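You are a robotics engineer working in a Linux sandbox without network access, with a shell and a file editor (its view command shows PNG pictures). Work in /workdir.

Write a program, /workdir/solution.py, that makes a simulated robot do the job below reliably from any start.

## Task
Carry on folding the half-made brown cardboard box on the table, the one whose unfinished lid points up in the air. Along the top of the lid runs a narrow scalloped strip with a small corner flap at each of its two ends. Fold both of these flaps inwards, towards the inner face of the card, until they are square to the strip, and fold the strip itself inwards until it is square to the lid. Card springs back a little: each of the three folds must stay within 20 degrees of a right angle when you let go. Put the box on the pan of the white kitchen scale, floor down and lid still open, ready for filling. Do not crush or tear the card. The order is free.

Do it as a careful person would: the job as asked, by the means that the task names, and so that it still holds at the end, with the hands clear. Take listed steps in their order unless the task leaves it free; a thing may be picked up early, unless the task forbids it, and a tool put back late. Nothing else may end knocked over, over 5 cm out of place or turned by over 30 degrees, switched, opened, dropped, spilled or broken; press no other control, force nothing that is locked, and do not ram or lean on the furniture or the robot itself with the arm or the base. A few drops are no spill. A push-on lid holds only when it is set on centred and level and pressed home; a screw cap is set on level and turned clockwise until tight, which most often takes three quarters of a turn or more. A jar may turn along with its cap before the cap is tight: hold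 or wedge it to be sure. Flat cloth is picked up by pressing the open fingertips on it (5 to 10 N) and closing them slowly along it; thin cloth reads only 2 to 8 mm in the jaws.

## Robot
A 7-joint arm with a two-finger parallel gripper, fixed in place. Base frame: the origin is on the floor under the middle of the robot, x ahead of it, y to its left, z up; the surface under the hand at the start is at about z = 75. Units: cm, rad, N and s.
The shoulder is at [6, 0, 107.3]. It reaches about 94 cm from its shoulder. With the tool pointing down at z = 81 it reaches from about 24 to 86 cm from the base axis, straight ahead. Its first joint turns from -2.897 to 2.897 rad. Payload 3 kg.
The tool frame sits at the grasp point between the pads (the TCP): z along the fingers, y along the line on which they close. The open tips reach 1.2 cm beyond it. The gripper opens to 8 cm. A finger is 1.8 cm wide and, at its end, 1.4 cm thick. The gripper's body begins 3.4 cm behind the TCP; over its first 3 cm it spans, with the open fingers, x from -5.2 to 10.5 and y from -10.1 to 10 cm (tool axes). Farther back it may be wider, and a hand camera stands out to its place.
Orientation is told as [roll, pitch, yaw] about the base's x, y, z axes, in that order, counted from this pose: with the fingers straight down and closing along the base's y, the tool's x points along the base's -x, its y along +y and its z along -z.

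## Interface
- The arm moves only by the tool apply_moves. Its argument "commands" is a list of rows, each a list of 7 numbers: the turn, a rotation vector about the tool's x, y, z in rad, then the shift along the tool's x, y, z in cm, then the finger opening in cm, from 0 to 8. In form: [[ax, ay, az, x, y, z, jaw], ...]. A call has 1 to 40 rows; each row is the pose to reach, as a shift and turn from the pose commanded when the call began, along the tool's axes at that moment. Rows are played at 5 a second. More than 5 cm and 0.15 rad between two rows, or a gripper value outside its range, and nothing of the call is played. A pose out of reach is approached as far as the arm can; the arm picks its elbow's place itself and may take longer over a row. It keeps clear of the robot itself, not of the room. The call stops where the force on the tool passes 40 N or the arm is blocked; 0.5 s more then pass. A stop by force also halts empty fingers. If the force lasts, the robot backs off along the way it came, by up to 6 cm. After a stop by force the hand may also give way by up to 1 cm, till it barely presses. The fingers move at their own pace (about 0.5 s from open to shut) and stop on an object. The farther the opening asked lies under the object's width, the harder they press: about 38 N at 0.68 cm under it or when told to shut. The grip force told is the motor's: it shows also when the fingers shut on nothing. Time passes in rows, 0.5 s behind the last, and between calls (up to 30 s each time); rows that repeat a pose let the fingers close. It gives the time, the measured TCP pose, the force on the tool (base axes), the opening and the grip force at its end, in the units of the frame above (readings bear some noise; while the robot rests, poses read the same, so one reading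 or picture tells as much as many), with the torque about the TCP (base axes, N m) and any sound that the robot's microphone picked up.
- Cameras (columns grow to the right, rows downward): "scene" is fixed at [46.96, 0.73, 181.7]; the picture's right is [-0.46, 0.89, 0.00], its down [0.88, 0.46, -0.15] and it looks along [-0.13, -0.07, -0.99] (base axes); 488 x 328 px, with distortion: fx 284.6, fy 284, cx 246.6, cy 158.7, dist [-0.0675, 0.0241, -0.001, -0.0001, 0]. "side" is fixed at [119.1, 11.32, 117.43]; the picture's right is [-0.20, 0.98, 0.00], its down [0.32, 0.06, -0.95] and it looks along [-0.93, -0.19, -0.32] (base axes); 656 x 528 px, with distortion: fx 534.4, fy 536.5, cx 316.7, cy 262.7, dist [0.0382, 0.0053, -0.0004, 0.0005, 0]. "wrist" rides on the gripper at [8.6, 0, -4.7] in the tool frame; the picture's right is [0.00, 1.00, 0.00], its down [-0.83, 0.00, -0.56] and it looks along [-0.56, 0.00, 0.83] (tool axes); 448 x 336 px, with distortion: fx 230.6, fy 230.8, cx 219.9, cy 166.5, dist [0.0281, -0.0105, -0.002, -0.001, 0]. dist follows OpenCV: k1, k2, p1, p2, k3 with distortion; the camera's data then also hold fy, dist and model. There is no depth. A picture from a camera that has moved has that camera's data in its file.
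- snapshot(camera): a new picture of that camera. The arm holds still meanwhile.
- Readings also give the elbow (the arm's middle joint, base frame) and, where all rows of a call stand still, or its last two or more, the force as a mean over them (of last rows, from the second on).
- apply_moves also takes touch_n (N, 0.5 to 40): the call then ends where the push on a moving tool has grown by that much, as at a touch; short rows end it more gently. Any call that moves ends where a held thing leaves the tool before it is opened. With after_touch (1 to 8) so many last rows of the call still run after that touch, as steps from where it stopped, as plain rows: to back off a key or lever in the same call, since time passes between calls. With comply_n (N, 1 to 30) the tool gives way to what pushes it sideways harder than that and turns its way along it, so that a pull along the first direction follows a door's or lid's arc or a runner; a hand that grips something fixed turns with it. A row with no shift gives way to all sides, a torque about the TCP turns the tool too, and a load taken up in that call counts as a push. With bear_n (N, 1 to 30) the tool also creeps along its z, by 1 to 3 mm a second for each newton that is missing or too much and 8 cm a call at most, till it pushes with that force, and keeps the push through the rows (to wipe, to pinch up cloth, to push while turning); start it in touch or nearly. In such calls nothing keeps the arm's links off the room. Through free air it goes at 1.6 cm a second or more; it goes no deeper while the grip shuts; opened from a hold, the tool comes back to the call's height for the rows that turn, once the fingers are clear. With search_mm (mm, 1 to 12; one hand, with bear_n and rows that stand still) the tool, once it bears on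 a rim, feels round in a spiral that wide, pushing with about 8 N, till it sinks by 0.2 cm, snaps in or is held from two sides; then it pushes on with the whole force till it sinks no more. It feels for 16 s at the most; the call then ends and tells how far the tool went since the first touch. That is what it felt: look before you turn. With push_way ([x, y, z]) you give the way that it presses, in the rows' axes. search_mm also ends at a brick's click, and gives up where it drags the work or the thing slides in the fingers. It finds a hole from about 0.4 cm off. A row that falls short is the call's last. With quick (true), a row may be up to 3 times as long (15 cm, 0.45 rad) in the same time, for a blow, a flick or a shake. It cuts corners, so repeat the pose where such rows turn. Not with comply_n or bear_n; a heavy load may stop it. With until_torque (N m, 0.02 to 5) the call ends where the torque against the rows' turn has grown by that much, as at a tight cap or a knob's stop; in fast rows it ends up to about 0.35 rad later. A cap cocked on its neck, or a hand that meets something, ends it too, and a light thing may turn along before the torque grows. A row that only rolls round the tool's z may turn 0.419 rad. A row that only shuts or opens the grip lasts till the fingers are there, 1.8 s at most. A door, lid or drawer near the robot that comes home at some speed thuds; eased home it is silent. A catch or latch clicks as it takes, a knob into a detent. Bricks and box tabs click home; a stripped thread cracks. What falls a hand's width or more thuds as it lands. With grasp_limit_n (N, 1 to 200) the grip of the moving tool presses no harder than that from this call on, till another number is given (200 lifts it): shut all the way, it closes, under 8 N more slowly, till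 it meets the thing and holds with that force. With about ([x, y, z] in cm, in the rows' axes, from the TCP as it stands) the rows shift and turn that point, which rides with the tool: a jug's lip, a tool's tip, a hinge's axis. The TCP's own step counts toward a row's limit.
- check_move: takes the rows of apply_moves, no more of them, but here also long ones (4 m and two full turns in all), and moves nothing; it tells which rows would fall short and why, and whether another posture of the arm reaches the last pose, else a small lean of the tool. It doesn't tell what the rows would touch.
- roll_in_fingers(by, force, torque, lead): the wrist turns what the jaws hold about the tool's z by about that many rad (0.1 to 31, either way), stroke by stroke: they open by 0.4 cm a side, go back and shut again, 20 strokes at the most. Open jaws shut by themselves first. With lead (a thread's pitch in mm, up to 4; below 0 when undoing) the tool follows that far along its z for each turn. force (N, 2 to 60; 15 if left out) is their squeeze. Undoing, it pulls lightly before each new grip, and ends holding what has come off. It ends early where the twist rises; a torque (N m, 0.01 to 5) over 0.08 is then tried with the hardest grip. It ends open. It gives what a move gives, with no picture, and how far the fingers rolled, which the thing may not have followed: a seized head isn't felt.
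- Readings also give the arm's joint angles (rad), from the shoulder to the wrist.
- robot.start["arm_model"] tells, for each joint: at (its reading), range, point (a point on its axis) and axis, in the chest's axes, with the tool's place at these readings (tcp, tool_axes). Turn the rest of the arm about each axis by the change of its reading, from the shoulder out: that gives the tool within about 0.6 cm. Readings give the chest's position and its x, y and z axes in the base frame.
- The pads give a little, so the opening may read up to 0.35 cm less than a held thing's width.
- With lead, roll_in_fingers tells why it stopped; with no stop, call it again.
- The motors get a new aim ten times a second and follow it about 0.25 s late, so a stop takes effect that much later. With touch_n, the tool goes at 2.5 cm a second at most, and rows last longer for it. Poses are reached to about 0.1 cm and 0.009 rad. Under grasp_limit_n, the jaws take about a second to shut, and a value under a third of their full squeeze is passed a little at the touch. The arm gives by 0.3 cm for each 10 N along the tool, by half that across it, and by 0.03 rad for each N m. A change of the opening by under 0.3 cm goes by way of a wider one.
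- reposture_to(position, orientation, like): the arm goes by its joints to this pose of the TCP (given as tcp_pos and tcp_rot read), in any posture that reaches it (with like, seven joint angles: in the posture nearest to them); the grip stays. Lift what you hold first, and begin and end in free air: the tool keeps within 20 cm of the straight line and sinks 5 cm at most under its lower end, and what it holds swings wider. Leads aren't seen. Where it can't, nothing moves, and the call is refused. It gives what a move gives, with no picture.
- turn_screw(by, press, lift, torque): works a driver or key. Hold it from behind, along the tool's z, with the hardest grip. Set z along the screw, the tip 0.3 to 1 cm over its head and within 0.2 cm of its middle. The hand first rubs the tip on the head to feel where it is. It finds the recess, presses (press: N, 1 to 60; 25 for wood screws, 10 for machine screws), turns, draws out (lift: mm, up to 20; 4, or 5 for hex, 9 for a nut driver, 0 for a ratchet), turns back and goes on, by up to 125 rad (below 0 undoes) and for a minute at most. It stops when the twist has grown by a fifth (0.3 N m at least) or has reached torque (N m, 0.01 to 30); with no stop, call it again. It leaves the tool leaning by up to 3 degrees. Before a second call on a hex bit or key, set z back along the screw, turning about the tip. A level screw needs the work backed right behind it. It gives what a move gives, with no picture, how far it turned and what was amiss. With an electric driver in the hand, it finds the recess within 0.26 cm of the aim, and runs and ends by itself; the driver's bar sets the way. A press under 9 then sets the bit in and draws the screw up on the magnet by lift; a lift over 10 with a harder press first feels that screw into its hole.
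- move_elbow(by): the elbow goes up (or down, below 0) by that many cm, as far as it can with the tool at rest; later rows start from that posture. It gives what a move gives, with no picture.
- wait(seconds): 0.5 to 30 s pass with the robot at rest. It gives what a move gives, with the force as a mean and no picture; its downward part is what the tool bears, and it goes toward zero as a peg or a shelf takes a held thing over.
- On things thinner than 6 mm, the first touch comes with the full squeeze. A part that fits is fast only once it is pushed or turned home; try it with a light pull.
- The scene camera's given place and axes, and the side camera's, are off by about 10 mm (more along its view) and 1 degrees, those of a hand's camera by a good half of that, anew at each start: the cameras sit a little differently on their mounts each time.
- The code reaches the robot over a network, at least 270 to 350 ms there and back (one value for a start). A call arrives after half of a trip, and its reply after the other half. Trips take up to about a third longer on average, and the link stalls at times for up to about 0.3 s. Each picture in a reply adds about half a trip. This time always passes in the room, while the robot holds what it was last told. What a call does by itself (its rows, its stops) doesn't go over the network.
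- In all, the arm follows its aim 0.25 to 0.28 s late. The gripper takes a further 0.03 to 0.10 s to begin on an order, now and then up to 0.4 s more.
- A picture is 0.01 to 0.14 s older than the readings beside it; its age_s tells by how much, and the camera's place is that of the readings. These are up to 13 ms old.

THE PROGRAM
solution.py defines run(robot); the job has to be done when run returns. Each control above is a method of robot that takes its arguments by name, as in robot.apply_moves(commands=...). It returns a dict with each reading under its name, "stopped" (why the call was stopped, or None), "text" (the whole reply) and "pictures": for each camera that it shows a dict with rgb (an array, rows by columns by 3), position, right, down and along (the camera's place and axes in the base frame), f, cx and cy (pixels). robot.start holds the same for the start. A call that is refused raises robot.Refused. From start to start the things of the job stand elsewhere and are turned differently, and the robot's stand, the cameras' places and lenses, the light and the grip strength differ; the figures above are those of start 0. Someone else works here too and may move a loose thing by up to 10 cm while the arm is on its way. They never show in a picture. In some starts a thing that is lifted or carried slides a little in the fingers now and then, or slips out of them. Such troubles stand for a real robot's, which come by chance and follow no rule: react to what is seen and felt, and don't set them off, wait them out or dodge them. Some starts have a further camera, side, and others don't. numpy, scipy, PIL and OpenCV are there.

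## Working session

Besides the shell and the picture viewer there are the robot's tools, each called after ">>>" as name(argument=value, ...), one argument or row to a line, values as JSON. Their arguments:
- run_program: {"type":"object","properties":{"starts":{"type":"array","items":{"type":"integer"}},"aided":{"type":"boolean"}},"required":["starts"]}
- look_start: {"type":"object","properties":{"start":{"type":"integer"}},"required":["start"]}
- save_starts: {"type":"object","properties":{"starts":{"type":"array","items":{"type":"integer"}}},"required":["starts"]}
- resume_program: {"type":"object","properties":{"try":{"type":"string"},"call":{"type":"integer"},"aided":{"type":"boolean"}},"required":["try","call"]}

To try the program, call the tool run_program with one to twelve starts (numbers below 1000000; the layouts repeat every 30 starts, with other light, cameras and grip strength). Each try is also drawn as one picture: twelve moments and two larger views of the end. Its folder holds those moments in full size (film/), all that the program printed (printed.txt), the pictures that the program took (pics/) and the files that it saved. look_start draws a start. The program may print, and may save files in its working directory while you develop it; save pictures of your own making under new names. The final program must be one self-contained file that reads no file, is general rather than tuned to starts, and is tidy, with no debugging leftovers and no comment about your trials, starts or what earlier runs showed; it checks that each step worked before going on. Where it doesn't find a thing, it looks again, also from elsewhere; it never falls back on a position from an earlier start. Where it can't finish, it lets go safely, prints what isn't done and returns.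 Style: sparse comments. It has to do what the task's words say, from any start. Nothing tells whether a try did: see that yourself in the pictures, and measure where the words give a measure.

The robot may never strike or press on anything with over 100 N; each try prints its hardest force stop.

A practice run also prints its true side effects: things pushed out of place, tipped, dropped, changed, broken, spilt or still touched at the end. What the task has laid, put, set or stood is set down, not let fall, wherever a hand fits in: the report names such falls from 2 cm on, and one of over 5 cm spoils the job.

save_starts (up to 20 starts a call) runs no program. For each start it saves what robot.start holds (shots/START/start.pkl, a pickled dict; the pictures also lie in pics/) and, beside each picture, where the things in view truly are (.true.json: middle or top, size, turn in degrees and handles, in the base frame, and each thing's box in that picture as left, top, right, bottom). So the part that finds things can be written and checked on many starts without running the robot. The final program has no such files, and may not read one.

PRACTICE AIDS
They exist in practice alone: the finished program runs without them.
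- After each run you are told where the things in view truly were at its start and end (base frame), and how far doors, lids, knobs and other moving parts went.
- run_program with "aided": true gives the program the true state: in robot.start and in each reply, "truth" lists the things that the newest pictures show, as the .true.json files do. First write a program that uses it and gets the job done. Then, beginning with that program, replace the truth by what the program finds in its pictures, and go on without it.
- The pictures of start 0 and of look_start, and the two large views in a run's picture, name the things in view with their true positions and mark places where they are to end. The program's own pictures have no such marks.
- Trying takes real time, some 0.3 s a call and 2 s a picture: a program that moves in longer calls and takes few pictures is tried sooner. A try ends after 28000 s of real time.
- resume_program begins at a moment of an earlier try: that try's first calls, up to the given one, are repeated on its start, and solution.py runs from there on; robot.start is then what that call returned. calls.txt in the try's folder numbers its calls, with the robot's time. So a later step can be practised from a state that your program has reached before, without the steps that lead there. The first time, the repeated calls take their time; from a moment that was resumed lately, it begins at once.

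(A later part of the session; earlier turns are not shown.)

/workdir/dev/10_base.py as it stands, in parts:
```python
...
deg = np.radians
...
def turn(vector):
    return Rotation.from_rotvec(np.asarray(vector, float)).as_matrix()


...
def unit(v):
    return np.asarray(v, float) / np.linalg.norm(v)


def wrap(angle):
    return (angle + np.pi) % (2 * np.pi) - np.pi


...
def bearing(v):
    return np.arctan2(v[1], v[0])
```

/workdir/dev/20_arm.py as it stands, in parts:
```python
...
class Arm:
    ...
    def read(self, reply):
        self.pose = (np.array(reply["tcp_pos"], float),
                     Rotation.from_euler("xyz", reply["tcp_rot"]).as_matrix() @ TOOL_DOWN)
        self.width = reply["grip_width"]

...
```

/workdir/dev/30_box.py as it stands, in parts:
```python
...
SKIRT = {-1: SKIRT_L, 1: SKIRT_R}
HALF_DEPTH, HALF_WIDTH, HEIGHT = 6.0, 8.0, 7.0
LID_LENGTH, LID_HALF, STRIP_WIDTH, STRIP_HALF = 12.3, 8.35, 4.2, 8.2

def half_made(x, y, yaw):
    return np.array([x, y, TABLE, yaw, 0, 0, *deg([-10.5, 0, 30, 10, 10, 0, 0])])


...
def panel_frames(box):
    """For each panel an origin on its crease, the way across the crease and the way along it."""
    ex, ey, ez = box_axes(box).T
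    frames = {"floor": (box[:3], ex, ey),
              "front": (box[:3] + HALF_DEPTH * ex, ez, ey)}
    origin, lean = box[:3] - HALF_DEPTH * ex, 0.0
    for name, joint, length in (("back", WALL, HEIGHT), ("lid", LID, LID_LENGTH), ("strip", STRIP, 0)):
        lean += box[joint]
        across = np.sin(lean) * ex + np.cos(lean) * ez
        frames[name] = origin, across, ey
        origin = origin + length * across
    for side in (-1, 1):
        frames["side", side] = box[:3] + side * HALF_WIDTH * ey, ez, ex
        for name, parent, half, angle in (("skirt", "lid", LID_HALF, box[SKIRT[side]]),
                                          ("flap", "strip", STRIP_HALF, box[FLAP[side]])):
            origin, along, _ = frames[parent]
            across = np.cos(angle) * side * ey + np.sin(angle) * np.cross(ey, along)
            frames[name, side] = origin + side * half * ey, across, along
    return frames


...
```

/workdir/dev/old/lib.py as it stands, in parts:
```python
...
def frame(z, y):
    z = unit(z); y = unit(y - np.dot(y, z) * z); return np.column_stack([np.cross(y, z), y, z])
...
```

>>> run_program(
  starts=[6,9,19],
  aided=true,
)

```text
start 6: the program crashed; ended at 15 s after 8 calls; force stops 0; side effects: none; picture: runs/009_start6/film.png
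truly, at the start (base frame, cm): right lid corner flap middle [42.5, 60.6, 95.9], turned to 10.0 degrees (shut 90.0, open 0.0); left lid corner flap middle [49.1, 41.0, 95.9], turned to 10.0 degrees (shut 90.0, open 0.0); front lid skirt middle [45.5, 50.7, 96.0], turned to 30.0 degrees (shut 90.0, open 0.0); half-folded box middle [53.8, 53.5, 75.0], turned 19.0 degrees; kitchen scale pan top [25.0, 74.7, 76.8], turned 0.0 degrees; lid left locking tongue middle [48.5, 40.5, 92.2], turned to -0.0 degrees (shut 11.0, open 0.0); left lid skirt middle [49.3, 40.9, 87.5], turned to -0.0 degrees (shut 90.0, open 0.0)
truly, at the end (base frame, cm): right lid corner flap middle [42.5, 60.6, 95.9], turned to 10.0 degrees (shut 90.0, open 0.0); left lid corner flap middle [49.1, 41.0, 95.9], turned to 10.0 degrees (shut 90.0, open 0.0); front lid skirt middle [45.5, 50.7, 96.0], turned to 30.0 degrees (shut 90.0, open 0.0); half-folded box middle [53.8, 53.5, 75.0], turned 19.0 degrees; kitchen scale pan top [25.0, 74.7, 76.8], turned 0.0 degrees; lid left locking tongue middle [48.5, 40.5, 92.2], turned to -0.0 degrees (shut 11.0, open 0.0); lid right locking tongue middle [41.7, 60.6, 92.2], turned to -0.0 degrees (shut 11.0, open 0.0); lid panel middle [45.8, 50.8, 88.0], turned to -0.0 degrees (shut 90.0, open 0.0); left lid skirt middle [49.3, 40.9, 87.5], turned to -0.0 degrees (shut 90.0, open 0.0); right lid skirt middle [42.6, 60.8, 87.5], turned to -0.0 degrees (shut 90.0, open 0.0); back left locking tongue middle [53.0, 44.8, 79.4], turned to 0.0 degrees (shut 25.0, open 0.0); front left locking tongue middle [59.5, 47.6, 79.6], turned to 25.0 degrees (shut 25.0, open 0.0); back wall middle [47.5, 51.4, 78.5], turned to 79.5 degrees (shut 90.0, open 0.0); back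 left corner flap middle [52.5, 44.9, 78.8], turned to 93.0 degrees (shut 90.0, open 0.0); back right locking tongue middle [47.9, 60.0, 79.4], turned to -0.0 degrees (shut 25.0, open 0.0); front right locking tongue middle [54.7, 61.7, 79.6], turned to 25.0 degrees (shut 25.0, open 0.0)
truly, parts that move: right lid corner flap turns from 90 (shut) to 0 (open) degrees: 10 at the start, 10 to 10 on the way, 10 at the end; left lid corner flap turns from 90 (shut) to 0 (open) degrees: 10 at the start, 10 to 10 on the way, 10 at the end; front lid skirt turns from 90 (shut) to 0 (open) degrees: 30 at the start, 30 to 30 on the way, 30 at the end; lid left locking tongue turns from 11 (shut) to 0 (open) degrees: -0 at the start, -0 to -0 on the way, -0 at the end; left lid skirt turns from 90 (shut) to 0 (open) degrees: -0 at the start, -0 to -0 on the way, -0 at the end; lid right locking tongue turns from 11 (shut) to 0 (open) degrees: -0 at the start, -0 to -0 on the way, -0 at the end; lid panel turns from 90 (shut) to 0 (open) degrees: -0 at the start, -0 to -0 on the way, -0 at the end; right lid skirt turns from 90 (shut) to 0 (open) degrees: -0 at the start, -0 to -0 on the way, -0 at the end
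s0 [53.8 53.5 75. ] [ 18.8   0.    0.  -10.5  -0.   30.   10.   10.   -0.   -0. ]
not reached 1.2032508381581997
not reached -0.20699574876899618
Traceback (most recent call last):
  File "solution.py", line 225, in run
    try: job(r, arm)
         ~~~^^^^^^^^
  File "solution.py", line 247, in job
    path = pick([[pose(a0, f, h=10), pose(a0, f)] + [pose(a, f, .3) for a in [*np.linspace(a0, deg(103), 18), deg(96), deg(90)]] for f in (1, -1)])
  File "solution.py", line 240, in pick
    raise Setback('reach')
<run_path>.Setback: reach

start 9: the program ran to its end; ended at 251 s after 77 calls; force stops 0; side effects: none; picture: runs/009_start9/film.png
truly, at the start (base frame, cm): right lid corner flap middle [56.3, 17.2, 95.9], turned to 10.0 degrees (shut 90.0, open 0.0); left lid corner flap middle [37.8, 26.4, 95.9], turned to 10.0 degrees (shut 90.0, open 0.0); front lid skirt middle [47.2, 22.1, 96.0], turned to 30.0 degrees (shut 90.0, open 0.0); half-folded box middle [43.3, 14.2, 75.0], turned -116.0 degrees; kitchen scale pan top [41.5, 55.7, 76.8], turned -45.0 degrees; lid right locking tongue middle [56.9, 17.8, 92.2], turned to -0.0 degrees (shut 11.0, open 0.0); right lid skirt middle [56.5, 17.0, 87.5], turned to -0.0 degrees (shut 90.0, open 0.0); front right locking tongue middle [48.5, 7.8, 79.6], turned to 25.0 degrees (shut 25.0, open 0.0); lid panel middle [47.0, 21.8, 88.0], turned to -0.0 degrees (shut 90.0, open 0.0); front right corner flap middle [49.0, 8.0, 78.5], turned to 90.0 degrees (shut 90.0, open 0.0); right wall middle [50.5, 10.7, 78.3], turned to 90.0 degrees (shut 90.0, open 0.0); front wall middle [40.7, 8.8, 78.5], turned to 90.0 degrees (shut 90.0, open 0.0); back right corner flap middle [52.0, 14.4,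 78.8], turned to 93.0 degrees (shut 90.0, open 0.0); left lid skirt middle [37.6, 26.3, 87.5], turned to -0.0 degrees (shut 90.0, open 0.0); back wall middle [46.3, 20.2, 78.5], turned to 79.5 degrees (shut 90.0, open 0.0); front left corner flap middle [35.0, 14.9, 78.5], turned to 90.0 degrees (shut 90.0, open 0.0)
truly, at the end (base frame, cm): right lid corner flap middle [53.7, 56.2, 94.2], turned to 89.8 degrees (shut 90.0, open 0.0); left lid corner flap middle [42.1, 67.8, 94.2], turned to 90.4 degrees (shut 90.0, open 0.0); front lid skirt middle [48.5, 62.7, 96.2], turned to 82.0 degrees (shut 90.0, open 0.0); half-folded box middle [41.5, 55.7, 76.8], turned -135.0 degrees; kitchen scale pan top [41.5, 55.7, 76.8], turned -45.0 degrees; lid left locking tongue middle [42.0, 71.2, 93.5], turned to -0.0 degrees (shut 11.0, open 0.0); lid panel middle [48.6, 62.7, 89.4], turned to -0.5 degrees (shut 90.0, open 0.0); left lid skirt middle [41.0, 70.1, 88.9], turned to -0.1 degrees (shut 90.0, open 0.0); lid right locking tongue middle [57.0, 56.1, 93.5], turned to -0.0 degrees (shut 11.0, open 0.0); right lid skirt middle [55.9, 55.2, 88.9], turned to -0.1 degrees (shut 90.0, open 0.0); front left locking tongue middle [33.8, 58.4, 81.4], turned to 25.0 degrees (shut 25.0, open 0.0); front wall middle [37.3, 51.4, 80.3], turned to 90.0 degrees (shut 90.0, open 0.0); front left corner flap middle [33.8, 59.0, 80.3], turned to 90.0 degrees (shut 90.0, open 0.0); back left locking tongue middle [38.4, 63.8, 81.2], turned to -0.0 degrees (shut 25.0, open 0.0); left wall middle [35.9, 61.3, 80.1], turned to 90.0 degrees (shut 90.0, open 0.0); front right locking tongue middle [44.3, 47.9, 81.4], turned to 25.0 degrees (shut 25.0, open 0.0)
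truly, parts that move: right lid corner flap turns from 90 (shut) to 0 (open) degrees: 10 at the start, 9.6 to 91.8 on the way, 89.8 at the end; left lid corner flap turns from 90 (shut) to 0 (open) degrees: 10 at the start, 9.9 to 92.4 on the way, 90.4 at the end; front lid skirt turns from 90 (shut) to 0 (open) degrees: 30 at the start, 24.7 to 91.3 on the way, 82 at the end; lid right locking tongue turns from 11 (shut) to 0 (open) degrees: -0 at the start, -0 to -0 on the way, -0 at the end; right lid skirt turns from 90 (shut) to 0 (open) degrees: -0 at the start, -0.1 to -0 on the way, -0.1 at the end; front right locking tongue turns from 25 (shut) to 0 (open) degrees: 25 at the start, 25 to 25 on the way, 25 at the end; lid panel turns from 90 (shut) to 0 (open) degrees: -0 at the start, -0.6 to 6.4 on the way, -0.5 at the end; front right corner flap turns from 90 (shut) to 0 (open) degrees: 90 at the start, 90 to 90 on the way, 90 at the end
s0 [43.3 14.2 75. ] [-116.     0.     0.   -10.5   -0.    30.    10.    10.    -0.    -0. ]
f1 [43.9 14.5 75. ] [-114.9    0.     0.   -10.7    0.    27.1   10.1   91.8   -0.    -0. ]
f-1 [43.7 15.3 75. ] [-116.9    0.     0.   -11.    -0.5   25.5   91.9   91.    -0.    -0. ]
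pressed [-15.8   6.4  91.3  91.5  90.7  -0.   -0. ]
strip [43.7 15.4 75. ] [-116.     0.     0.   -15.6    2.1   83.8   91.5   90.7   -0.    -0. ]
w 0.08
w 0.08 [41.7 55.6 79. ]
True [-0.00735931  0.05264069  0.13      ]
end [41.5 55.7 76.8] [-1.35e+02  0.00e+00  0.00e+00 -1.74e+01 -5.00e-01  8.20e+01  9.04e+01
  8.98e+01 -1.00e-01 -1.00e-01]
[-17.4  -0.5  82.   90.4  89.8  -0.1  -0.1]
[-17.4  -0.5  82.   90.4  89.8  -0.1  -0.1]
[-17.4  -0.5  82.   90.4  89.8  -0.1  -0.1]

start 19: the program ran to its end; ended at 249 s after 77 calls; force stops 0; side effects: none; picture: runs/009_start19/film.png
truly, at the start (base frame, cm): right lid corner flap middle [26.1, -30.0, 95.9], turned to 10.0 degrees (shut 90.0, open 0.0); left lid corner flap middle [29.7, -50.4, 95.9], turned to 10.0 degrees (shut 90.0, open 0.0); front lid skirt middle [27.5, -40.3, 96.0], turned to 30.0 degrees (shut 90.0, open 0.0); half-folded box middle [36.2, -38.8, 75.0], turned 10.0 degrees; kitchen scale pan top [67.4, 10.0, 76.8], turned -90.0 degrees; lid right locking tongue middle [25.3, -29.9, 92.2], turned to -0.0 degrees (shut 11.0, open 0.0); right lid skirt middle [26.2, -29.8, 87.5], turned to -0.0 degrees (shut 90.0, open 0.0); lid panel middle [27.9, -40.2, 88.0], turned to -0.0 degrees (shut 90.0, open 0.0); front right locking tongue middle [38.4, -30.9, 79.6], turned to 25.0 degrees (shut 25.0, open 0.0); front right corner flap middle [37.9, -30.6, 78.5], turned to 90.0 degrees (shut 90.0, open 0.0); right wall middle [34.8, -30.9, 78.3], turned to 90.0 degrees (shut 90.0, open 0.0); lid left locking tongue middle [29.0, -50.8, 92.2], turned to -0.0 degrees (shut 11.0, open 0.0); front wall middle [42.1, -37.8, 78.5], turned to 90.0 degrees (shut 90.0, open 0.0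); back right corner flap middle [31.0, -31.9, 78.8], turned to 93.0 degrees (shut 90.0, open 0.0); left lid skirt middle [29.8, -50.6, 87.5], turned to -0.0 degrees (shut 90.0, open 0.0); front left locking tongue middle [40.9, -45.5, 79.6], turned to 25.0 degrees (shut 25.0, open 0.0)
truly, at the end (base frame, cm): right lid corner flap middle [57.5, 18.5, 94.0], turned to 89.2 degrees (shut 90.0, open 0.0); left lid corner flap middle [57.5, 2.1, 94.0], turned to 89.8 degrees (shut 90.0, open 0.0); front lid skirt middle [56.4, 10.3, 95.9], turned to 82.3 degrees (shut 90.0, open 0.0); half-folded box middle [67.5, 10.3, 76.8], turned 0.0 degrees; kitchen scale pan top [67.4, 10.0, 76.8], turned -90.0 degrees; lid left locking tongue middle [55.2, -0.3, 93.1], turned to -0.0 degrees (shut 11.0, open 0.0); lid panel middle [56.8, 10.3, 89.1], turned to -2.0 degrees (shut 90.0, open 0.0); lid right locking tongue middle [55.2, 20.9, 93.1], turned to -0.0 degrees (shut 11.0, open 0.0); left lid skirt middle [57.0, -0.2, 88.7], turned to -0.1 degrees (shut 90.0, open 0.0); right lid skirt middle [57.0, 20.8, 88.7], turned to -0.1 degrees (shut 90.0, open 0.0); front left locking tongue middle [71.0, 2.8, 81.4], turned to 25.0 degrees (shut 25.0, open 0.0); back left locking tongue middle [64.0, 2.3, 81.2], turned to 0.0 degrees (shut 25.0, open 0.0); front right locking tongue middle [71.0, 17.7, 81.4], turned to 25.0 degrees (shut 25.0, open 0.0); back left corner flap middle [62.9, 2.6, 80.9], turned to 93.0 degrees (shut 90.0, open 0.0); back right locking tongue middle [64.0, 18.3, 81.2], turned to -0.0 degrees (shut 25.0, open 0.0); front wall middle [73.5, 10.3, 80.3], turned to 90.0 degrees (shut 90.0, open 0.0)
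truly, parts that move: right lid corner flap turns from 90 (shut) to 0 (open) degrees: 10 at the start, 9.8 to 91.3 on the way, 89.2 at the end; left lid corner flap turns from 90 (shut) to 0 (open) degrees: 10 at the start, 10 to 91.1 on the way, 89.8 at the end; front lid skirt turns from 90 (shut) to 0 (open) degrees: 30 at the start, 26.5 to 91.3 on the way, 82.3 at the end; lid right locking tongue turns from 11 (shut) to 0 (open) degrees: -0 at the start, -0 to -0 on the way, -0 at the end; right lid skirt turns from 90 (shut) to 0 (open) degrees: -0 at the start, -0.1 to -0 on the way, -0.1 at the end; lid panel turns from 90 (shut) to 0 (open) degrees: -0 at the start, -2 to 8 on the way, -2 at the end; front right locking tongue turns from 25 (shut) to 0 (open) degrees: 25 at the start, 25 to 25 on the way, 25 at the end; front right corner flap turns from 90 (shut) to 0 (open) degrees: 90 at the start, 90 to 90 on the way, 90 at the end
s0 [ 36.2 -38.8  75. ] [  9.9   0.    0.  -10.5  -0.   30.   10.   10.   -0.   -0. ]
f1 [ 35.7 -38.6  75. ] [11.   0.   0.  -9.2  0.4 27.9 10.  91.3 -0.  -0. ]
f-1 [ 35.5 -38.8  75. ] [  9.9   0.    0.  -11.   -0.   26.9  91.1  90.5  -0.   -0. ]
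pressed [-16.4   8.   91.3  90.8  90.2  -0.   -0. ]
strip [ 35.4 -38.9  75. ] [ 10.2   0.    0.  -16.2   0.7  84.   90.8  90.2  -0.   -0. ]
w 0.06
w 0.06 [67.4 10.  78.8]
True [0.13 0.08 0.23]
end [67.5 10.3 76.8] [  0.    0.    0.  -19.9  -2.   82.3  89.8  89.2  -0.1  -0.1]
[-19.9  -2.   82.3  89.8  89.2  -0.1  -0.1]
[-19.9  -2.   82.3  89.8  89.2  -0.1  -0.1]
[-19.9  -2.   82.3  89.8  89.2  -0.1  -0.1]
```

```bash
cd /workdir/dev; python3 -c "
import pickle,numpy as np,cv2
L=pickle.load(open('../runs/009_start9/rec.pkl','rb'))['log']
print([(i,l['tag'],l['cam']) for i,l in enumerate(L)])
L2=pickle.load(open('../runs/009_start19/rec.pkl','rb'))['log']
ims=[L[i]['pic']['rgb'] for i in (0,1,2,3,4,14,15,16)]+[L2[i]['pic']['rgb'] for i in (0,1,2,18,23,24,25,26)]
ims=[cv2.resize(i,(448,336)) for i in ims]
cv2.imwrite('/tmp/a.png',np.vstack([np.hstack(ims[i:i+4]) for i in range(0,16,4)])[...,::-1])
"
```

```text
[(0, 's0', 'wrist'), (1, 's0', 'wrist'), (2, 's0', 'wrist'), (3, 'pre1', 'wrist'), (4, 'at1', 'wrist'), (5, 'f1', 'wrist'), (6, 'f1', 'wrist'), (7, 'f1', 'wrist'), (8, 'pre-1', 'wrist'), (9, 'at-1', 'wrist'), (10, 'f-1', 'wrist'), (11, 'f-1', 'wrist'), (12, 'f-1', 'wrist'), (13, 'prestrip', 'wrist'), (14, 'strip', 'wrist'), (15, 'strip', 'wrist'), (16, 'strip', 'wrist'), (17, 'scale', 'scene'), (18, 'scale', 'wrist'), (19, 'atwall', 'wrist'), (20, 'lifted', 'wrist'), (21, 'over', 'wrist'), (22, 'over', 'scene'), (23, 'end', 'wrist'), (24, 'end', 'wrist'), (25, 'end', 'wrist')]Traceback (most recent call last):
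  File "<string>", line 6, in <module>
    ims=[L[i]['pic']['rgb'] for i in (0,1,2,3,4,14,15,16)]+[L2[i]['pic']['rgb'] for i in (0,1,2,18,23,24,25,26)]
                                                            ~~^^^
IndexError: list index out of range
```

View /tmp/a.png

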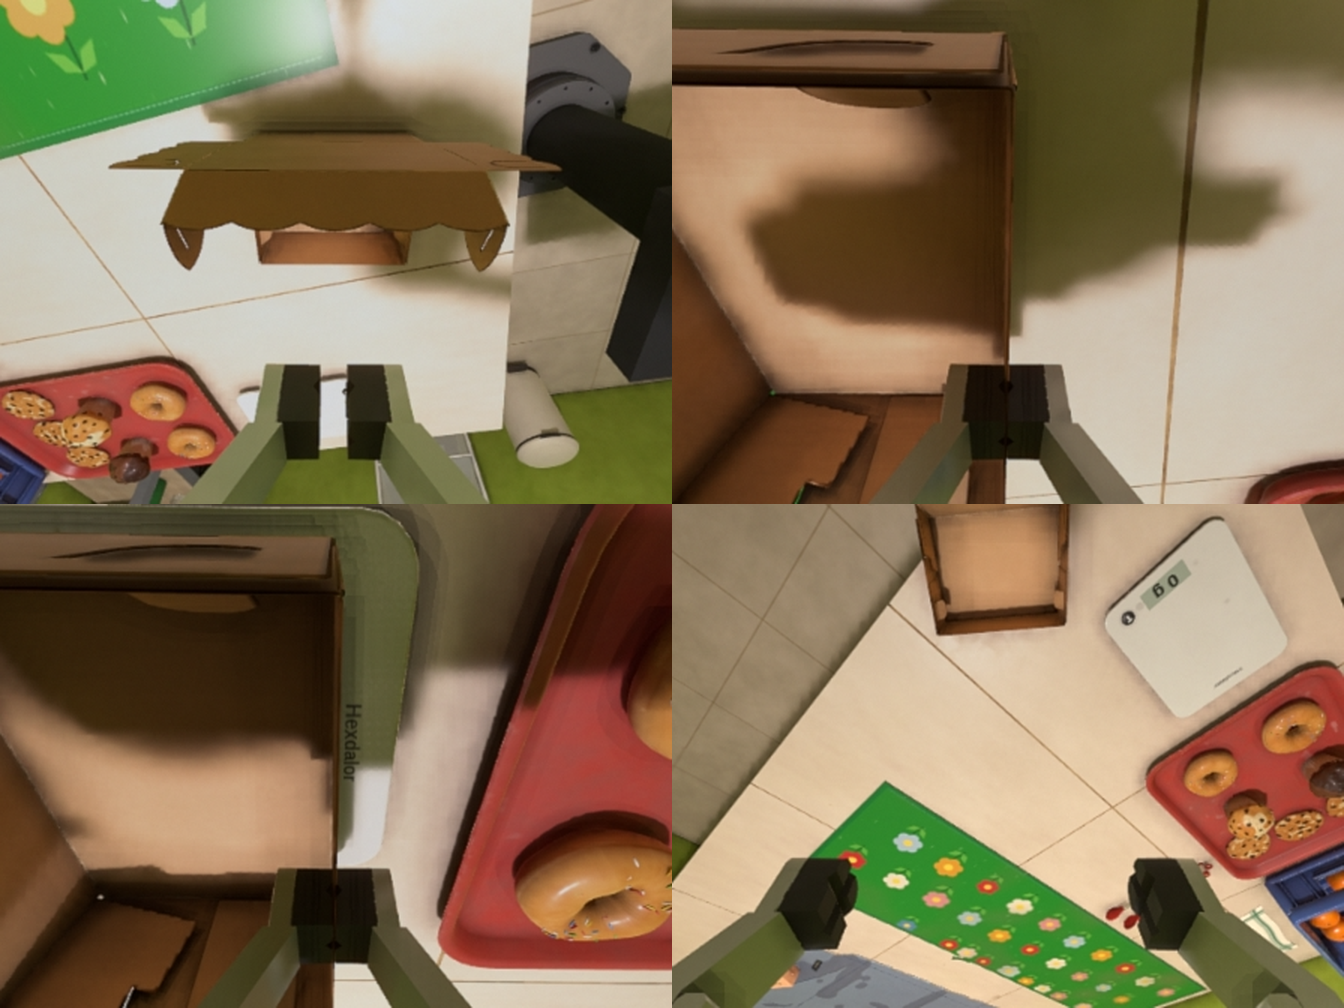

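```bash
cd /workdir/dev; python3 -c "
import pickle,numpy as np,cv2
L=pickle.load(open('../runs/009_start9/rec.pkl','rb'))['log']
L2=pickle.load(open('../runs/009_start19/rec.pkl','rb'))['log']
ims=[L[i]['pic']['rgb'] for i in (0,1,2,3,4,14,15,16)]+[L2[i]['pic']['rgb'] for i in (0,1,2,18,22,23,24,25)]
ims=[cv2.resize(i,(448,336)) for i in ims]
cv2.imwrite('/tmp/a.png',np.vstack([np.hstack(ims[i:i+4]) for i in range(0,16,4)])[...,::-1])
"
```

```text
(no output)
```

View /tmp/a.png

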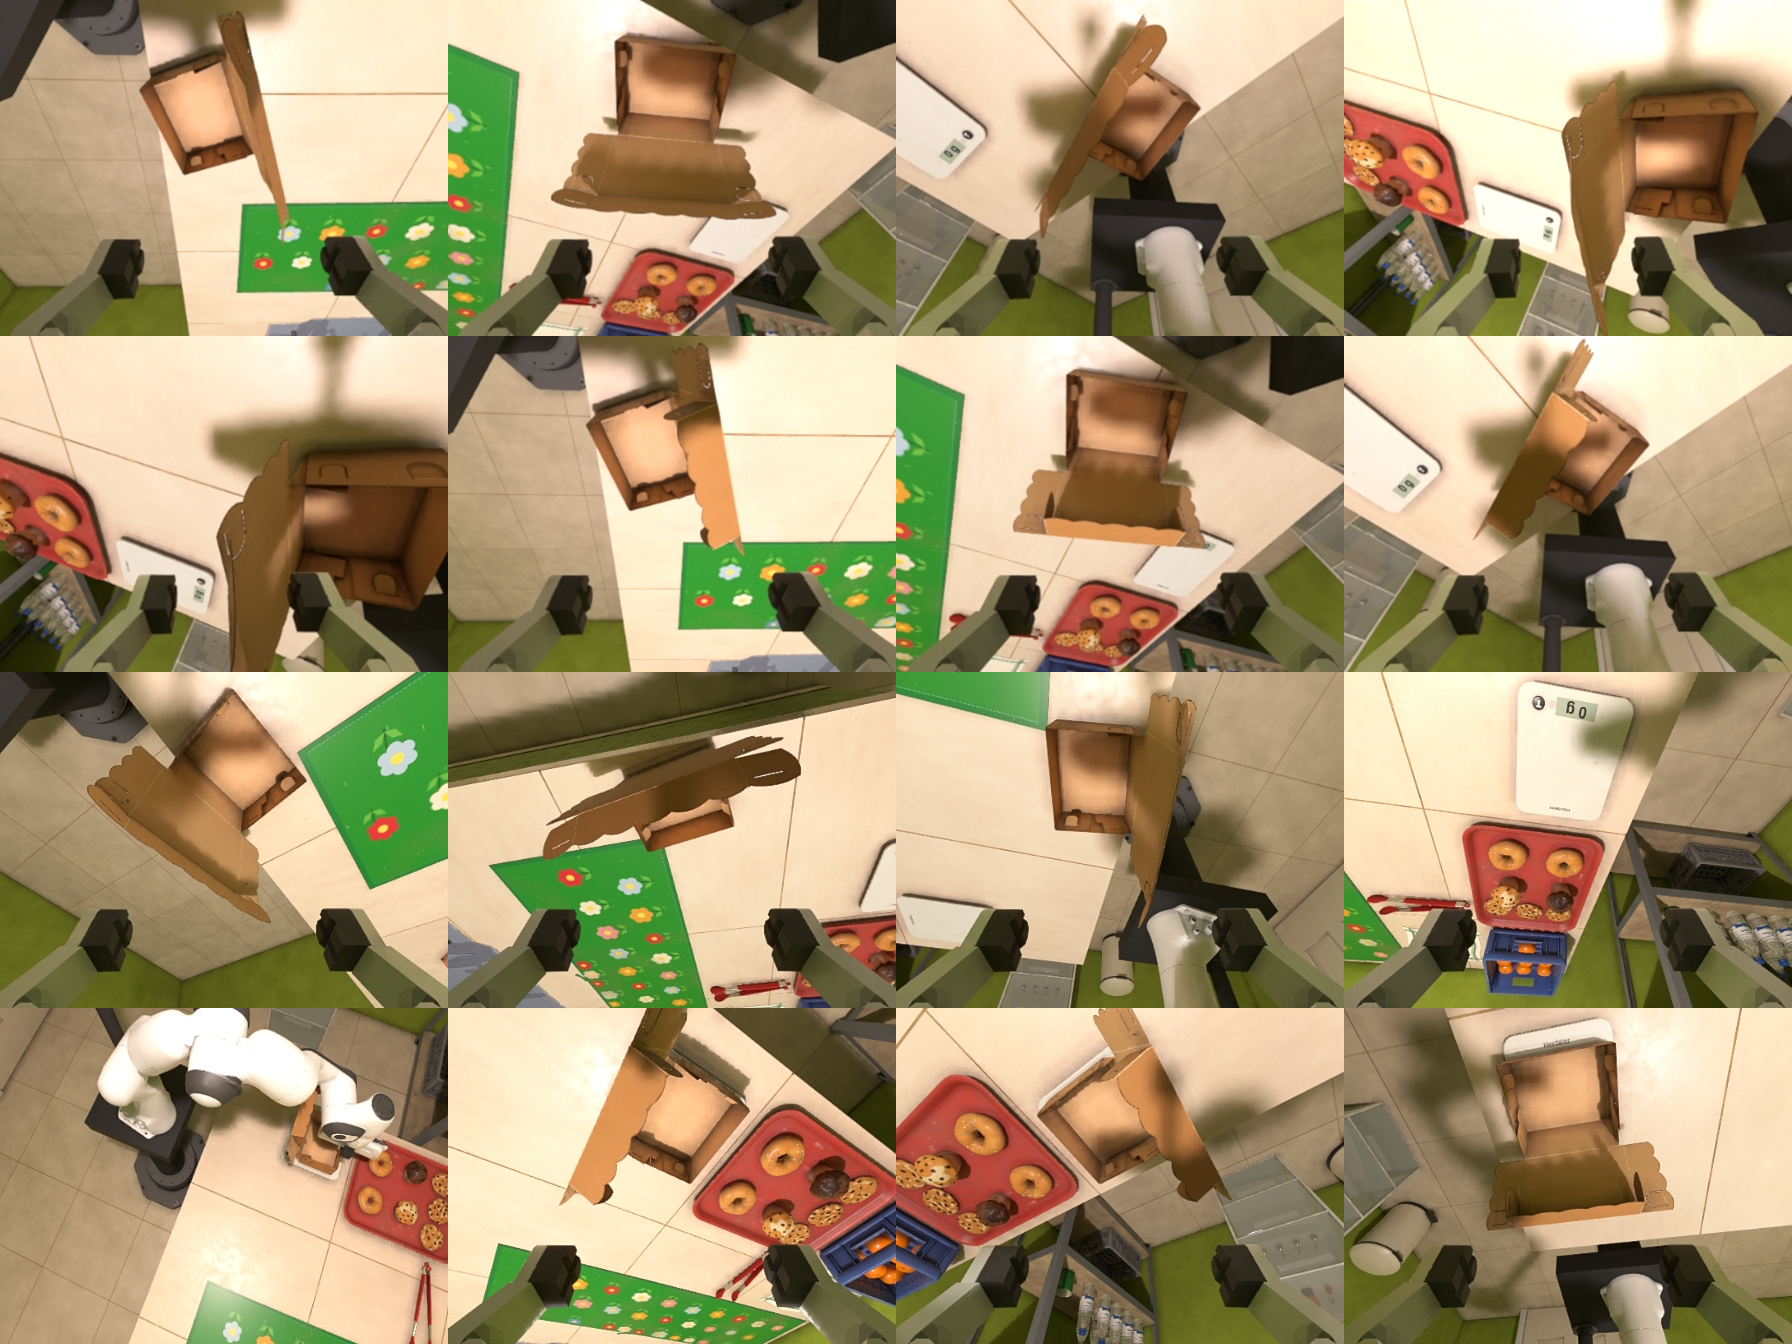

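```bash
cd /workdir/dev; cat > 25_view.py <<'E'
# ---------------------------------------------------------------- pictures

class View:
    """A picture with its camera. A mount error is a shift and a turn in the camera's own axes."""

    def __init__(self, picture, jaw=None):
        self.origin = np.array(picture["position"], float)
        self.axes = np.column_stack([picture["right"], picture["down"], picture["along"]])
        self.focal = np.array([picture["f"], picture.get("fy", picture["f"])])
        self.centre = np.array([picture["cx"], picture["cy"]])
        self.dist = picture.get("dist", np.zeros(5))
        self.rgb = np.asarray(picture["rgb"], np.float32)
        self.size = np.array(self.rgb.shape[1::-1])
        self.jaw = jaw

    def eye(self, mount):
        return self.origin + self.axes @ mount[:3]

    def project(self, points, mount):
        q = (points - self.eye(mount)) @ (self.axes @ turn(mount[3:]))
        depth = np.maximum(q[..., 2], 0.5)
        x, y = np.clip(q[..., 0] / depth, -1.6, 1.6), np.clip(q[..., 1] / depth, -1.6, 1.6)
        k1, k2, p1, p2, k3 = self.dist
        r2 = x * x + y * y
        gain = 1 + r2 * (k1 + r2 * (k2 + r2 * k3))
        return self.centre + self.focal * np.stack([x * gain + 2 * p1 * x * y + p2 * (r2 + 2 * x * x),
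                                                    y * gain + 2 * p2 * x * y + p1 * (r2 + 2 * y * y)], -1)


def sample(image, pixels):
    """Interpolated values at an array of pixels with two leading axes; 0 outside the picture."""
    return cv2.remap(image, pixels.astype(np.float32), None, cv2.INTER_LINEAR)


E
cat > ld.py <<'E'
import pickle, json, glob, sys, os, numpy as np, cv2
np.set_printoptions(precision=2, suppress=True, linewidth=200)
for f in sorted(glob.glob('/workdir/dev/[1-4][0-9]_*.py')): exec(compile(open(f).read(), f, 'exec'))
def shot(n):
    d = pickle.load(open(f'/workdir/shots/{n}/start.pkl', 'rb')); T = {}
    for f in glob.glob(f'/workdir/shots/{n}/pics/*.true.json'):
        for t in json.load(open(f))['things']: T[t['name']] = t
    b = T['half-folded box']; v = np.array(T['right lid corner flap']['handles'][0]) - T['left lid corner flap']['handles'][0]
    yaw = deg(b['yaw']); yaw += np.clip(wrap(bearing(v) - np.pi / 2 - yaw), -.008, .008)
    return d, T, half_made(*b['centre'][:2], yaw)
def rec(name): return pickle.load(open(glob.glob(f'/workdir/runs/{name}*/rec.pkl')[0], 'rb'))
def save(ims, cols, name='/tmp/a.png'):
    ims = [np.clip(i, 0, 255).astype(np.uint8) for i in ims]; ims = [np.dstack([i] * 3) if i.ndim == 2 else i for i in ims]
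    h, w = ims[0].shape[:2]; ims = [cv2.resize(i, (w, h)) for i in ims]
    while len(ims) % cols: ims.append(np.zeros_like(ims[0]))
    cv2.imwrite(name, np.vstack([np.hstack(ims[i:i + cols]) for i in range(0, len(ims), cols)])[..., ::-1])
M0 = np.zeros(6)
E
cat > t1.py <<'E'
from ld import *
# hand-eye of a recorded try from the true pixel boxes is not needed: rectify the lid in the side pictures
ims=[]
for n in (18,6,28,10):
    d,T,box=shot(n); v=View(d['pictures']['side']); F=panel_frames(box)
    o,ac,al=F['lid']; u,w=np.meshgrid(np.arange(-15,15,1/40),np.arange(13,-1.5,-1/40))
    a=sample(v.rgb,v.project(o+w[...,None]*ac+u[...,None]*al,M0))
    o,ac,al=F['strip']; u,w=np.meshgrid(np.arange(-15,15,1/40),np.arange(6.5,-2,-1/40))
    b=sample(v.rgb,v.project(o+w[...,None]*ac+u[...,None]*al,M0))
    ims.append(np.vstack([b,a]))
save(ims[:2],1)
E
python3 t1.py
```

```text
(no output)
```

View /tmp/a.png

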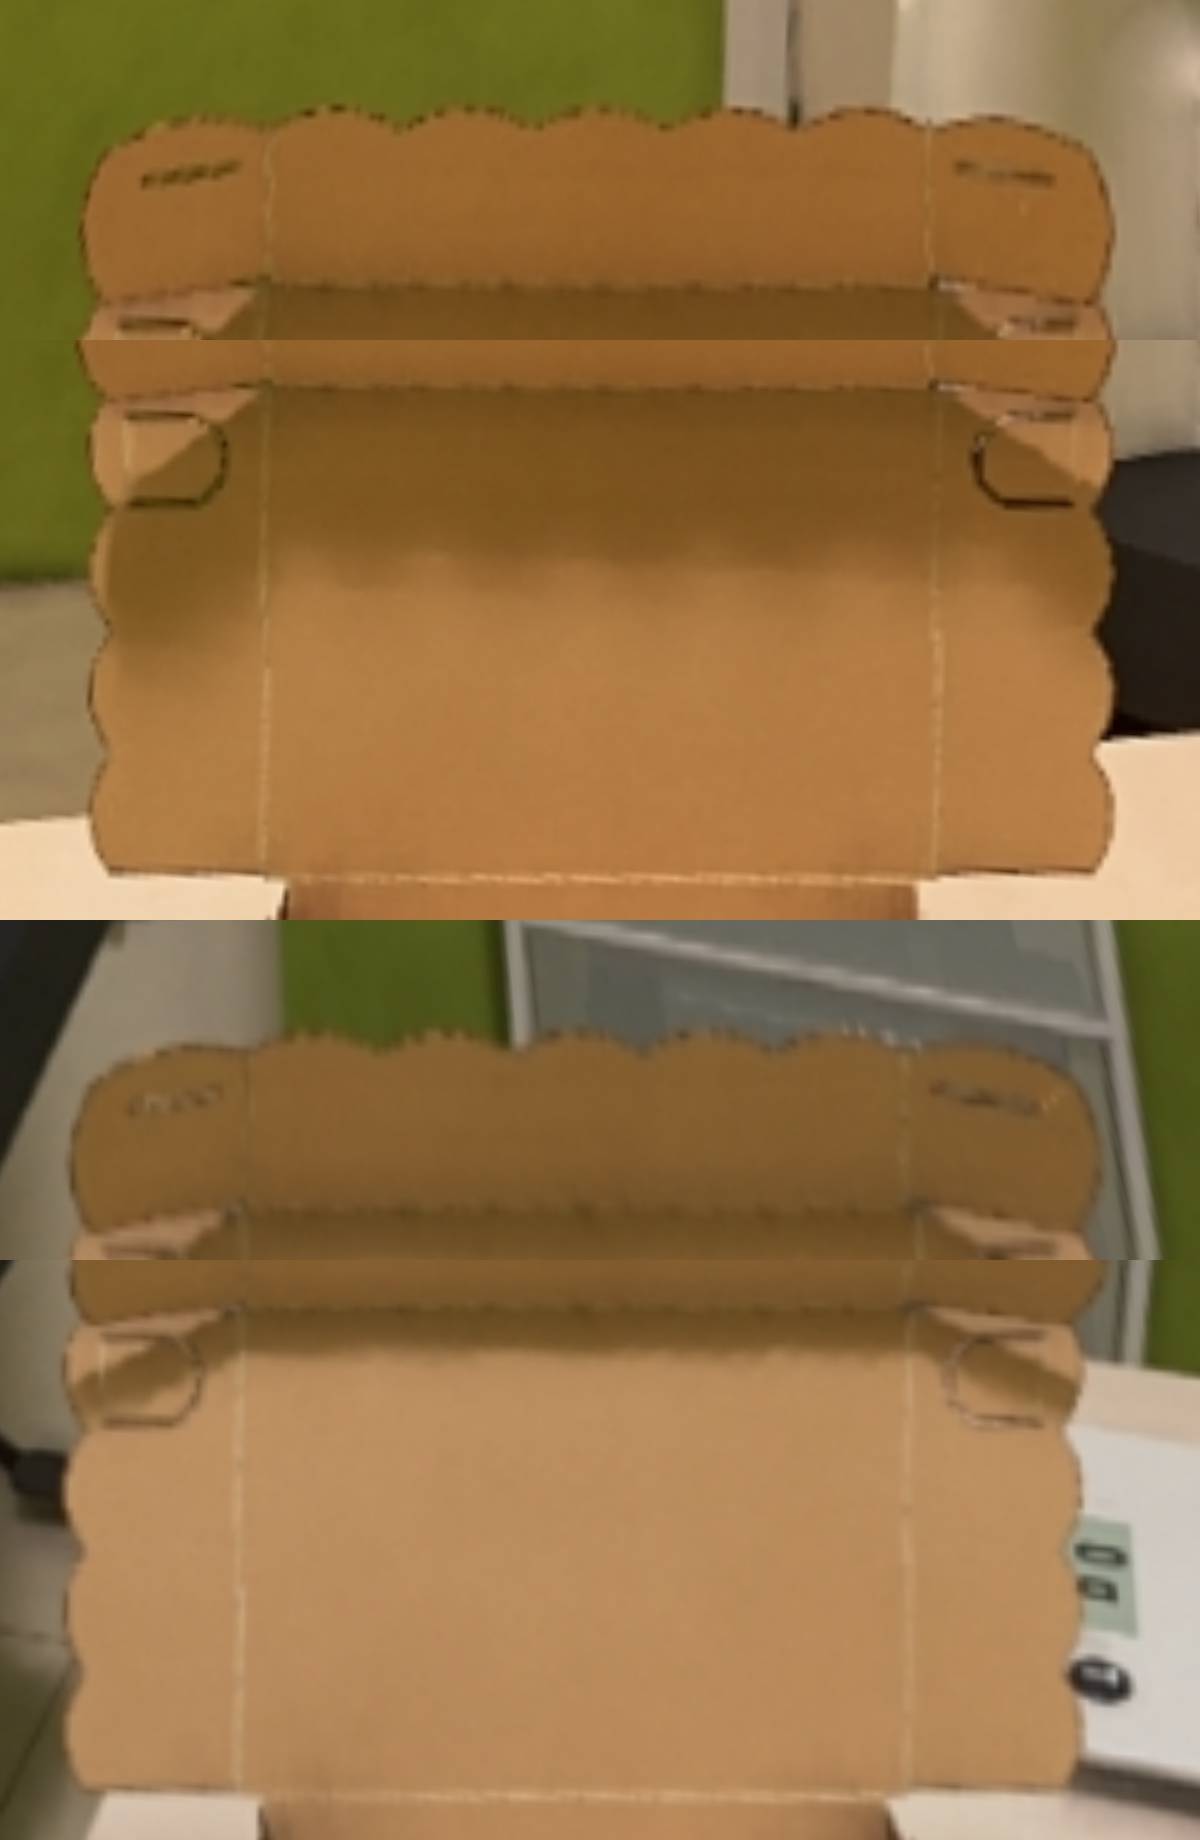

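```bash
cd /workdir/dev; python3 - <<'E'
s=open('30_box.py').read()
s=s.replace('''        for name, parent, half, angle in (("skirt", "lid", LID_HALF, box[SKIRT[side]]),
''','''        for name, parent, half, angle in (("tab", "back", BACK_HALF, deg(93)),
                                          ("skirt", "lid", LID_HALF, box[SKIRT[side]]),
''').replace('''LID_LENGTH, LID_HALF, STRIP_WIDTH, STRIP_HALF = 12.3, 8.35, 4.2, 8.2''','''BACK_HALF, LID_HALF, STRIP_HALF = 7.85, 8.35, 8.2
LID_LENGTH, STRIP_WIDTH = 12.3, 4.2''')
s+='''def scallops(start, end, count):
    return [(4.0 + 0.45 * (1 - (2 * (t % 1) - 1) ** 2), start + (end - start) * t / count)
            for t in np.linspace(0, count, 6 * count + 1)]


def oblong(start, end, half):
    return [(start, -half), (end, -half), (end, half), (start, half)]


class Panel:
    """A flat piece of card with points along its outline; `plain` sides are no visible edges."""

    def __init__(self, name, outline, spacing, plain=(), weight=1.0):
        self.name, self.outline, self.weight = name, np.array(outline, float), weight
        points, ways = [], []
        for i, (a, b) in enumerate(zip(self.outline, np.roll(self.outline, -1, 0))):
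            n = max(1, round(np.linalg.norm(b - a) / spacing))
            if i not in [k % len(outline) for k in plain]:
                points += [a + (b - a) * (k + 0.5) / n for k in range(n)]
                ways += [unit(b - a)] * n
        self.points, self.ways = np.reshape(points, (-1, 2)), np.reshape(ways, (-1, 2))
        self.raster = np.zeros((300, 300), np.uint8)
        cv2.fillPoly(self.raster, [np.int32(np.round(self.outline * 10 + 150))], 1)


FLAP_OUTLINE = [(0, 0.1), (3.9, 0.15), (4.3, 0.7), (4.48, 1.6), (4.35, 2.6), (3.95, 3.5), (3.0, 4.05),
                (1.5, 4.25), (0, 4.0)]
PANELS = [Panel("floor", oblong(-HALF_DEPTH, HALF_DEPTH, HALF_WIDTH), 0.8, weight=0.6),
          Panel("front", oblong(0, HEIGHT, HALF_WIDTH), 0.7, plain=[3]),
          Panel("back", oblong(0, HEIGHT, BACK_HALF), 0.7, plain=[1, 3], weight=0.6),
          Panel("lid", oblong(0, LID_LENGTH, LID_HALF), 0.6, plain=[0, 2, 3]),
          Panel("strip", [(0, -STRIP_HALF), *scallops(-STRIP_HALF, STRIP_HALF, 5), (0, STRIP_HALF)], 0.5, plain=[-1])]
for _side in (-1, 1):
    PANELS += [Panel(("side", _side), oblong(0, HEIGHT, HALF_DEPTH), 0.7, plain=[2, 3]),
               Panel(("tab", _side), [(0, 0.2), (5.6, 0.2), (5.6, 3.8), (4.3, 3.8), (4.3, 6.9), (0, 6.9)], 0.7,
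                     plain=[0, 1, 2, 3, 5], weight=0.5),
               Panel(("skirt", _side), [(0, 0.1), *scallops(0.15, 12.15, 4), (0, 12.2)], 0.5, plain=[-1]),
               Panel(("flap", _side), FLAP_OUTLINE, 0.4, plain=[-1])]
OWNER = np.concatenate([[i] * len(panel.points) for i, panel in enumerate(PANELS)]).astype(int)
EDGE_POINTS = np.vstack([panel.points for panel in PANELS])
EDGE_WAYS = np.vstack([panel.ways for panel in PANELS])
EDGE_WEIGHT = np.array([panel.weight for panel in PANELS])[OWNER]


def placed(box):
    """Origin and the two axes of every panel, as one array."""
    frames = panel_frames(box)
    return np.array([frames[panel.name] for panel in PANELS])


def edge_points(frames, local=EDGE_POINTS):
    return frames[OWNER, 0] + np.einsum("ni,nij->nj", local, frames[OWNER, 1:])


def hidden(points, frames, eye):
    """Which points lie behind card as seen from the eye."""
    rays, behind = points - eye, np.zeros(len(points), bool)
    for panel, (origin, u, v) in zip(PANELS, frames):
        normal = np.cross(u, v)
        slope = rays @ normal
        t = ((origin - eye) @ normal) / np.where(np.abs(slope) < 1e-9, 1e-9, slope)
        cell = np.clip((eye - origin + t[:, None] * rays) @ np.array([u, v]).T * 10 + 150.5, 0, 299).astype(int)
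        behind |= (t > 0) & (t < 0.985) & (panel.raster[cell[:, 1], cell[:, 0]] > 0)
    return behind


def silhouette(view, frames, mount):
    mask = np.zeros(view.rgb.shape[:2], np.uint8)
    corners = [frame[0] + panel.outline @ frame[1:] for panel, frame in zip(PANELS, frames)]
    pixels = np.int32(view.project(np.vstack(corners), mount) * 16)
    for polygon in np.split(pixels, np.cumsum([len(c) for c in corners])[:-1]):
        cv2.fillPoly(mask, [polygon], 1, shift=4)
    return mask


'''
open('30_box.py','w').write(s)
E
cat > t2.py <<'E'
from ld import *
import matplotlib
E
python3 t2.py 2>&1 | tail -1
cat > t2.py <<'E'
from ld import *
rows=[];ims=[]
for n in range(30):
    d,T,box=shot(n)
    for cam in ('scene','side'):
        v=View(d['pictures'][cam]); F=placed(box); m=silhouette(v,F,M0)
        g=cv2.GaussianBlur(v.rgb,(0,0),1.0)+6; a=np.log(g[...,0]/g[...,1]); b=np.log(g[...,1]/g[...,2]); L=g.mean(2)
        fg=(cv2.erode(m,np.ones((7,7)))>0); bg=(cv2.dilate(m,np.ones((61,61)))>0)&(cv2.dilate(m,np.ones((21,21)))==0)
        br=(L>np.percentile(L,70))&(a>-.05)&(a<.25)&(g.max(2)<256)
        if cam=='scene' and n%2==0: print(n,'fg a',np.percentile(a[fg],[10,50,90]),'b',np.percentile(b[fg],[10,50,90]),'bg a',np.percentile(a[bg],[10,50,90]),'b',np.percentile(b[bg],[10,50,90]),'ref',np.median(a[br]).round(2),np.median(b[br]).round(2))
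    if n in(2,11,12,20,23,19):
        v=View(d['pictures']['scene']); g=cv2.GaussianBlur(v.rgb,(0,0),1.0)+6; a=np.log(g[...,0]/g[...,1]); ims.append(a*500)
for r,ii in (('009_start9',(2,14,16)),('009_start19',(0,1,23))):
    L=rec(r)['log']
    for i in ii:
        g=cv2.GaussianBlur(L[i]['pic']['rgb'].astype(np.float32),(0,0),1.0)+6; ims.append(np.log(g[...,0]/g[...,1])*500)
save([cv2.resize(i,(400,290)) for i in ims],4)
E
python3 t2.py
```

```text
ModuleNotFoundError: No module named 'matplotlib'
0 fg a [0.33 0.34 0.39] b [0.37 0.39 0.58] bg a [0.11 0.17 0.18] b [0.09 0.18 0.26] ref 0.18 0.19
2 fg a [0.14 0.32 0.41] b [0.33 0.43 0.74] bg a [-0.3   0.01  0.16] b [0.06 0.17 0.51] ref 0.07 0.18
4 fg a [0.29 0.3  0.38] b [0.35 0.36 0.5 ] bg a [-0.47  0.14  0.15] b [0.13 0.17 0.6 ] ref 0.14 0.16
6 fg a [0.19 0.29 0.42] b [0.29 0.32 0.58] bg a [0.   0.07 0.14] b [0.08 0.14 0.37] ref 0.11 0.16
8 fg a [0.27 0.32 0.42] b [0.35 0.48 0.55] bg a [0.07 0.13 0.14] b [0.1  0.21 0.29] ref 0.12 0.18
10 fg a [0.29 0.37 0.41] b [0.34 0.58 0.73] bg a [0.03 0.08 0.15] b [0.05 0.14 0.41] ref 0.08 0.12
12 fg a [0.15 0.26 0.37] b [0.18 0.33 0.66] bg a [-0.58  0.1   0.12] b [0.12 0.14 0.61] ref 0.09 0.11
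14 fg a [0.26 0.33 0.41] b [0.27 0.36 0.7 ] bg a [0.04 0.08 0.12] b [0.   0.09 0.14] ref 0.08 0.08
16 fg a [0.13 0.31 0.47] b [0.36 0.46 0.94] bg a [0.   0.09 0.2 ] b [0.1  0.2  0.59] ref 0.05 0.15
18 fg a [0.2  0.26 0.37] b [0.31 0.35 0.52] bg a [-0.03  0.05  0.06] b [0.1  0.15 0.21] ref 0.08 0.17
20 fg a [0.11 0.25 0.38] b [0.31 0.34 0.57] bg a [-0.28  0.    0.  ] b [0.03 0.12 0.42] ref 0.02 0.11
22 fg a [0.1  0.34 0.38] b [0.16 0.6  0.77] bg a [-0.81  0.07  0.14] b [0.1  0.18 0.9 ] ref 0.08 0.16
24 fg a [0.24 0.32 0.45] b [0.35 0.45 0.63] bg a [0.12 0.16 0.17] b [0.16 0.19 0.26] ref 0.17 0.2
26 fg a [0.25 0.37 0.4 ] b [0.35 0.57 0.73] bg a [-0.87  0.09  0.12] b [0.13 0.19 1.02] ref 0.11 0.2
28 fg a [0.26 0.27 0.32] b [0.27 0.3  0.53] bg a [-0.53  0.1   0.11] b [0.07 0.1  0.51] ref 0.1 0.09
```

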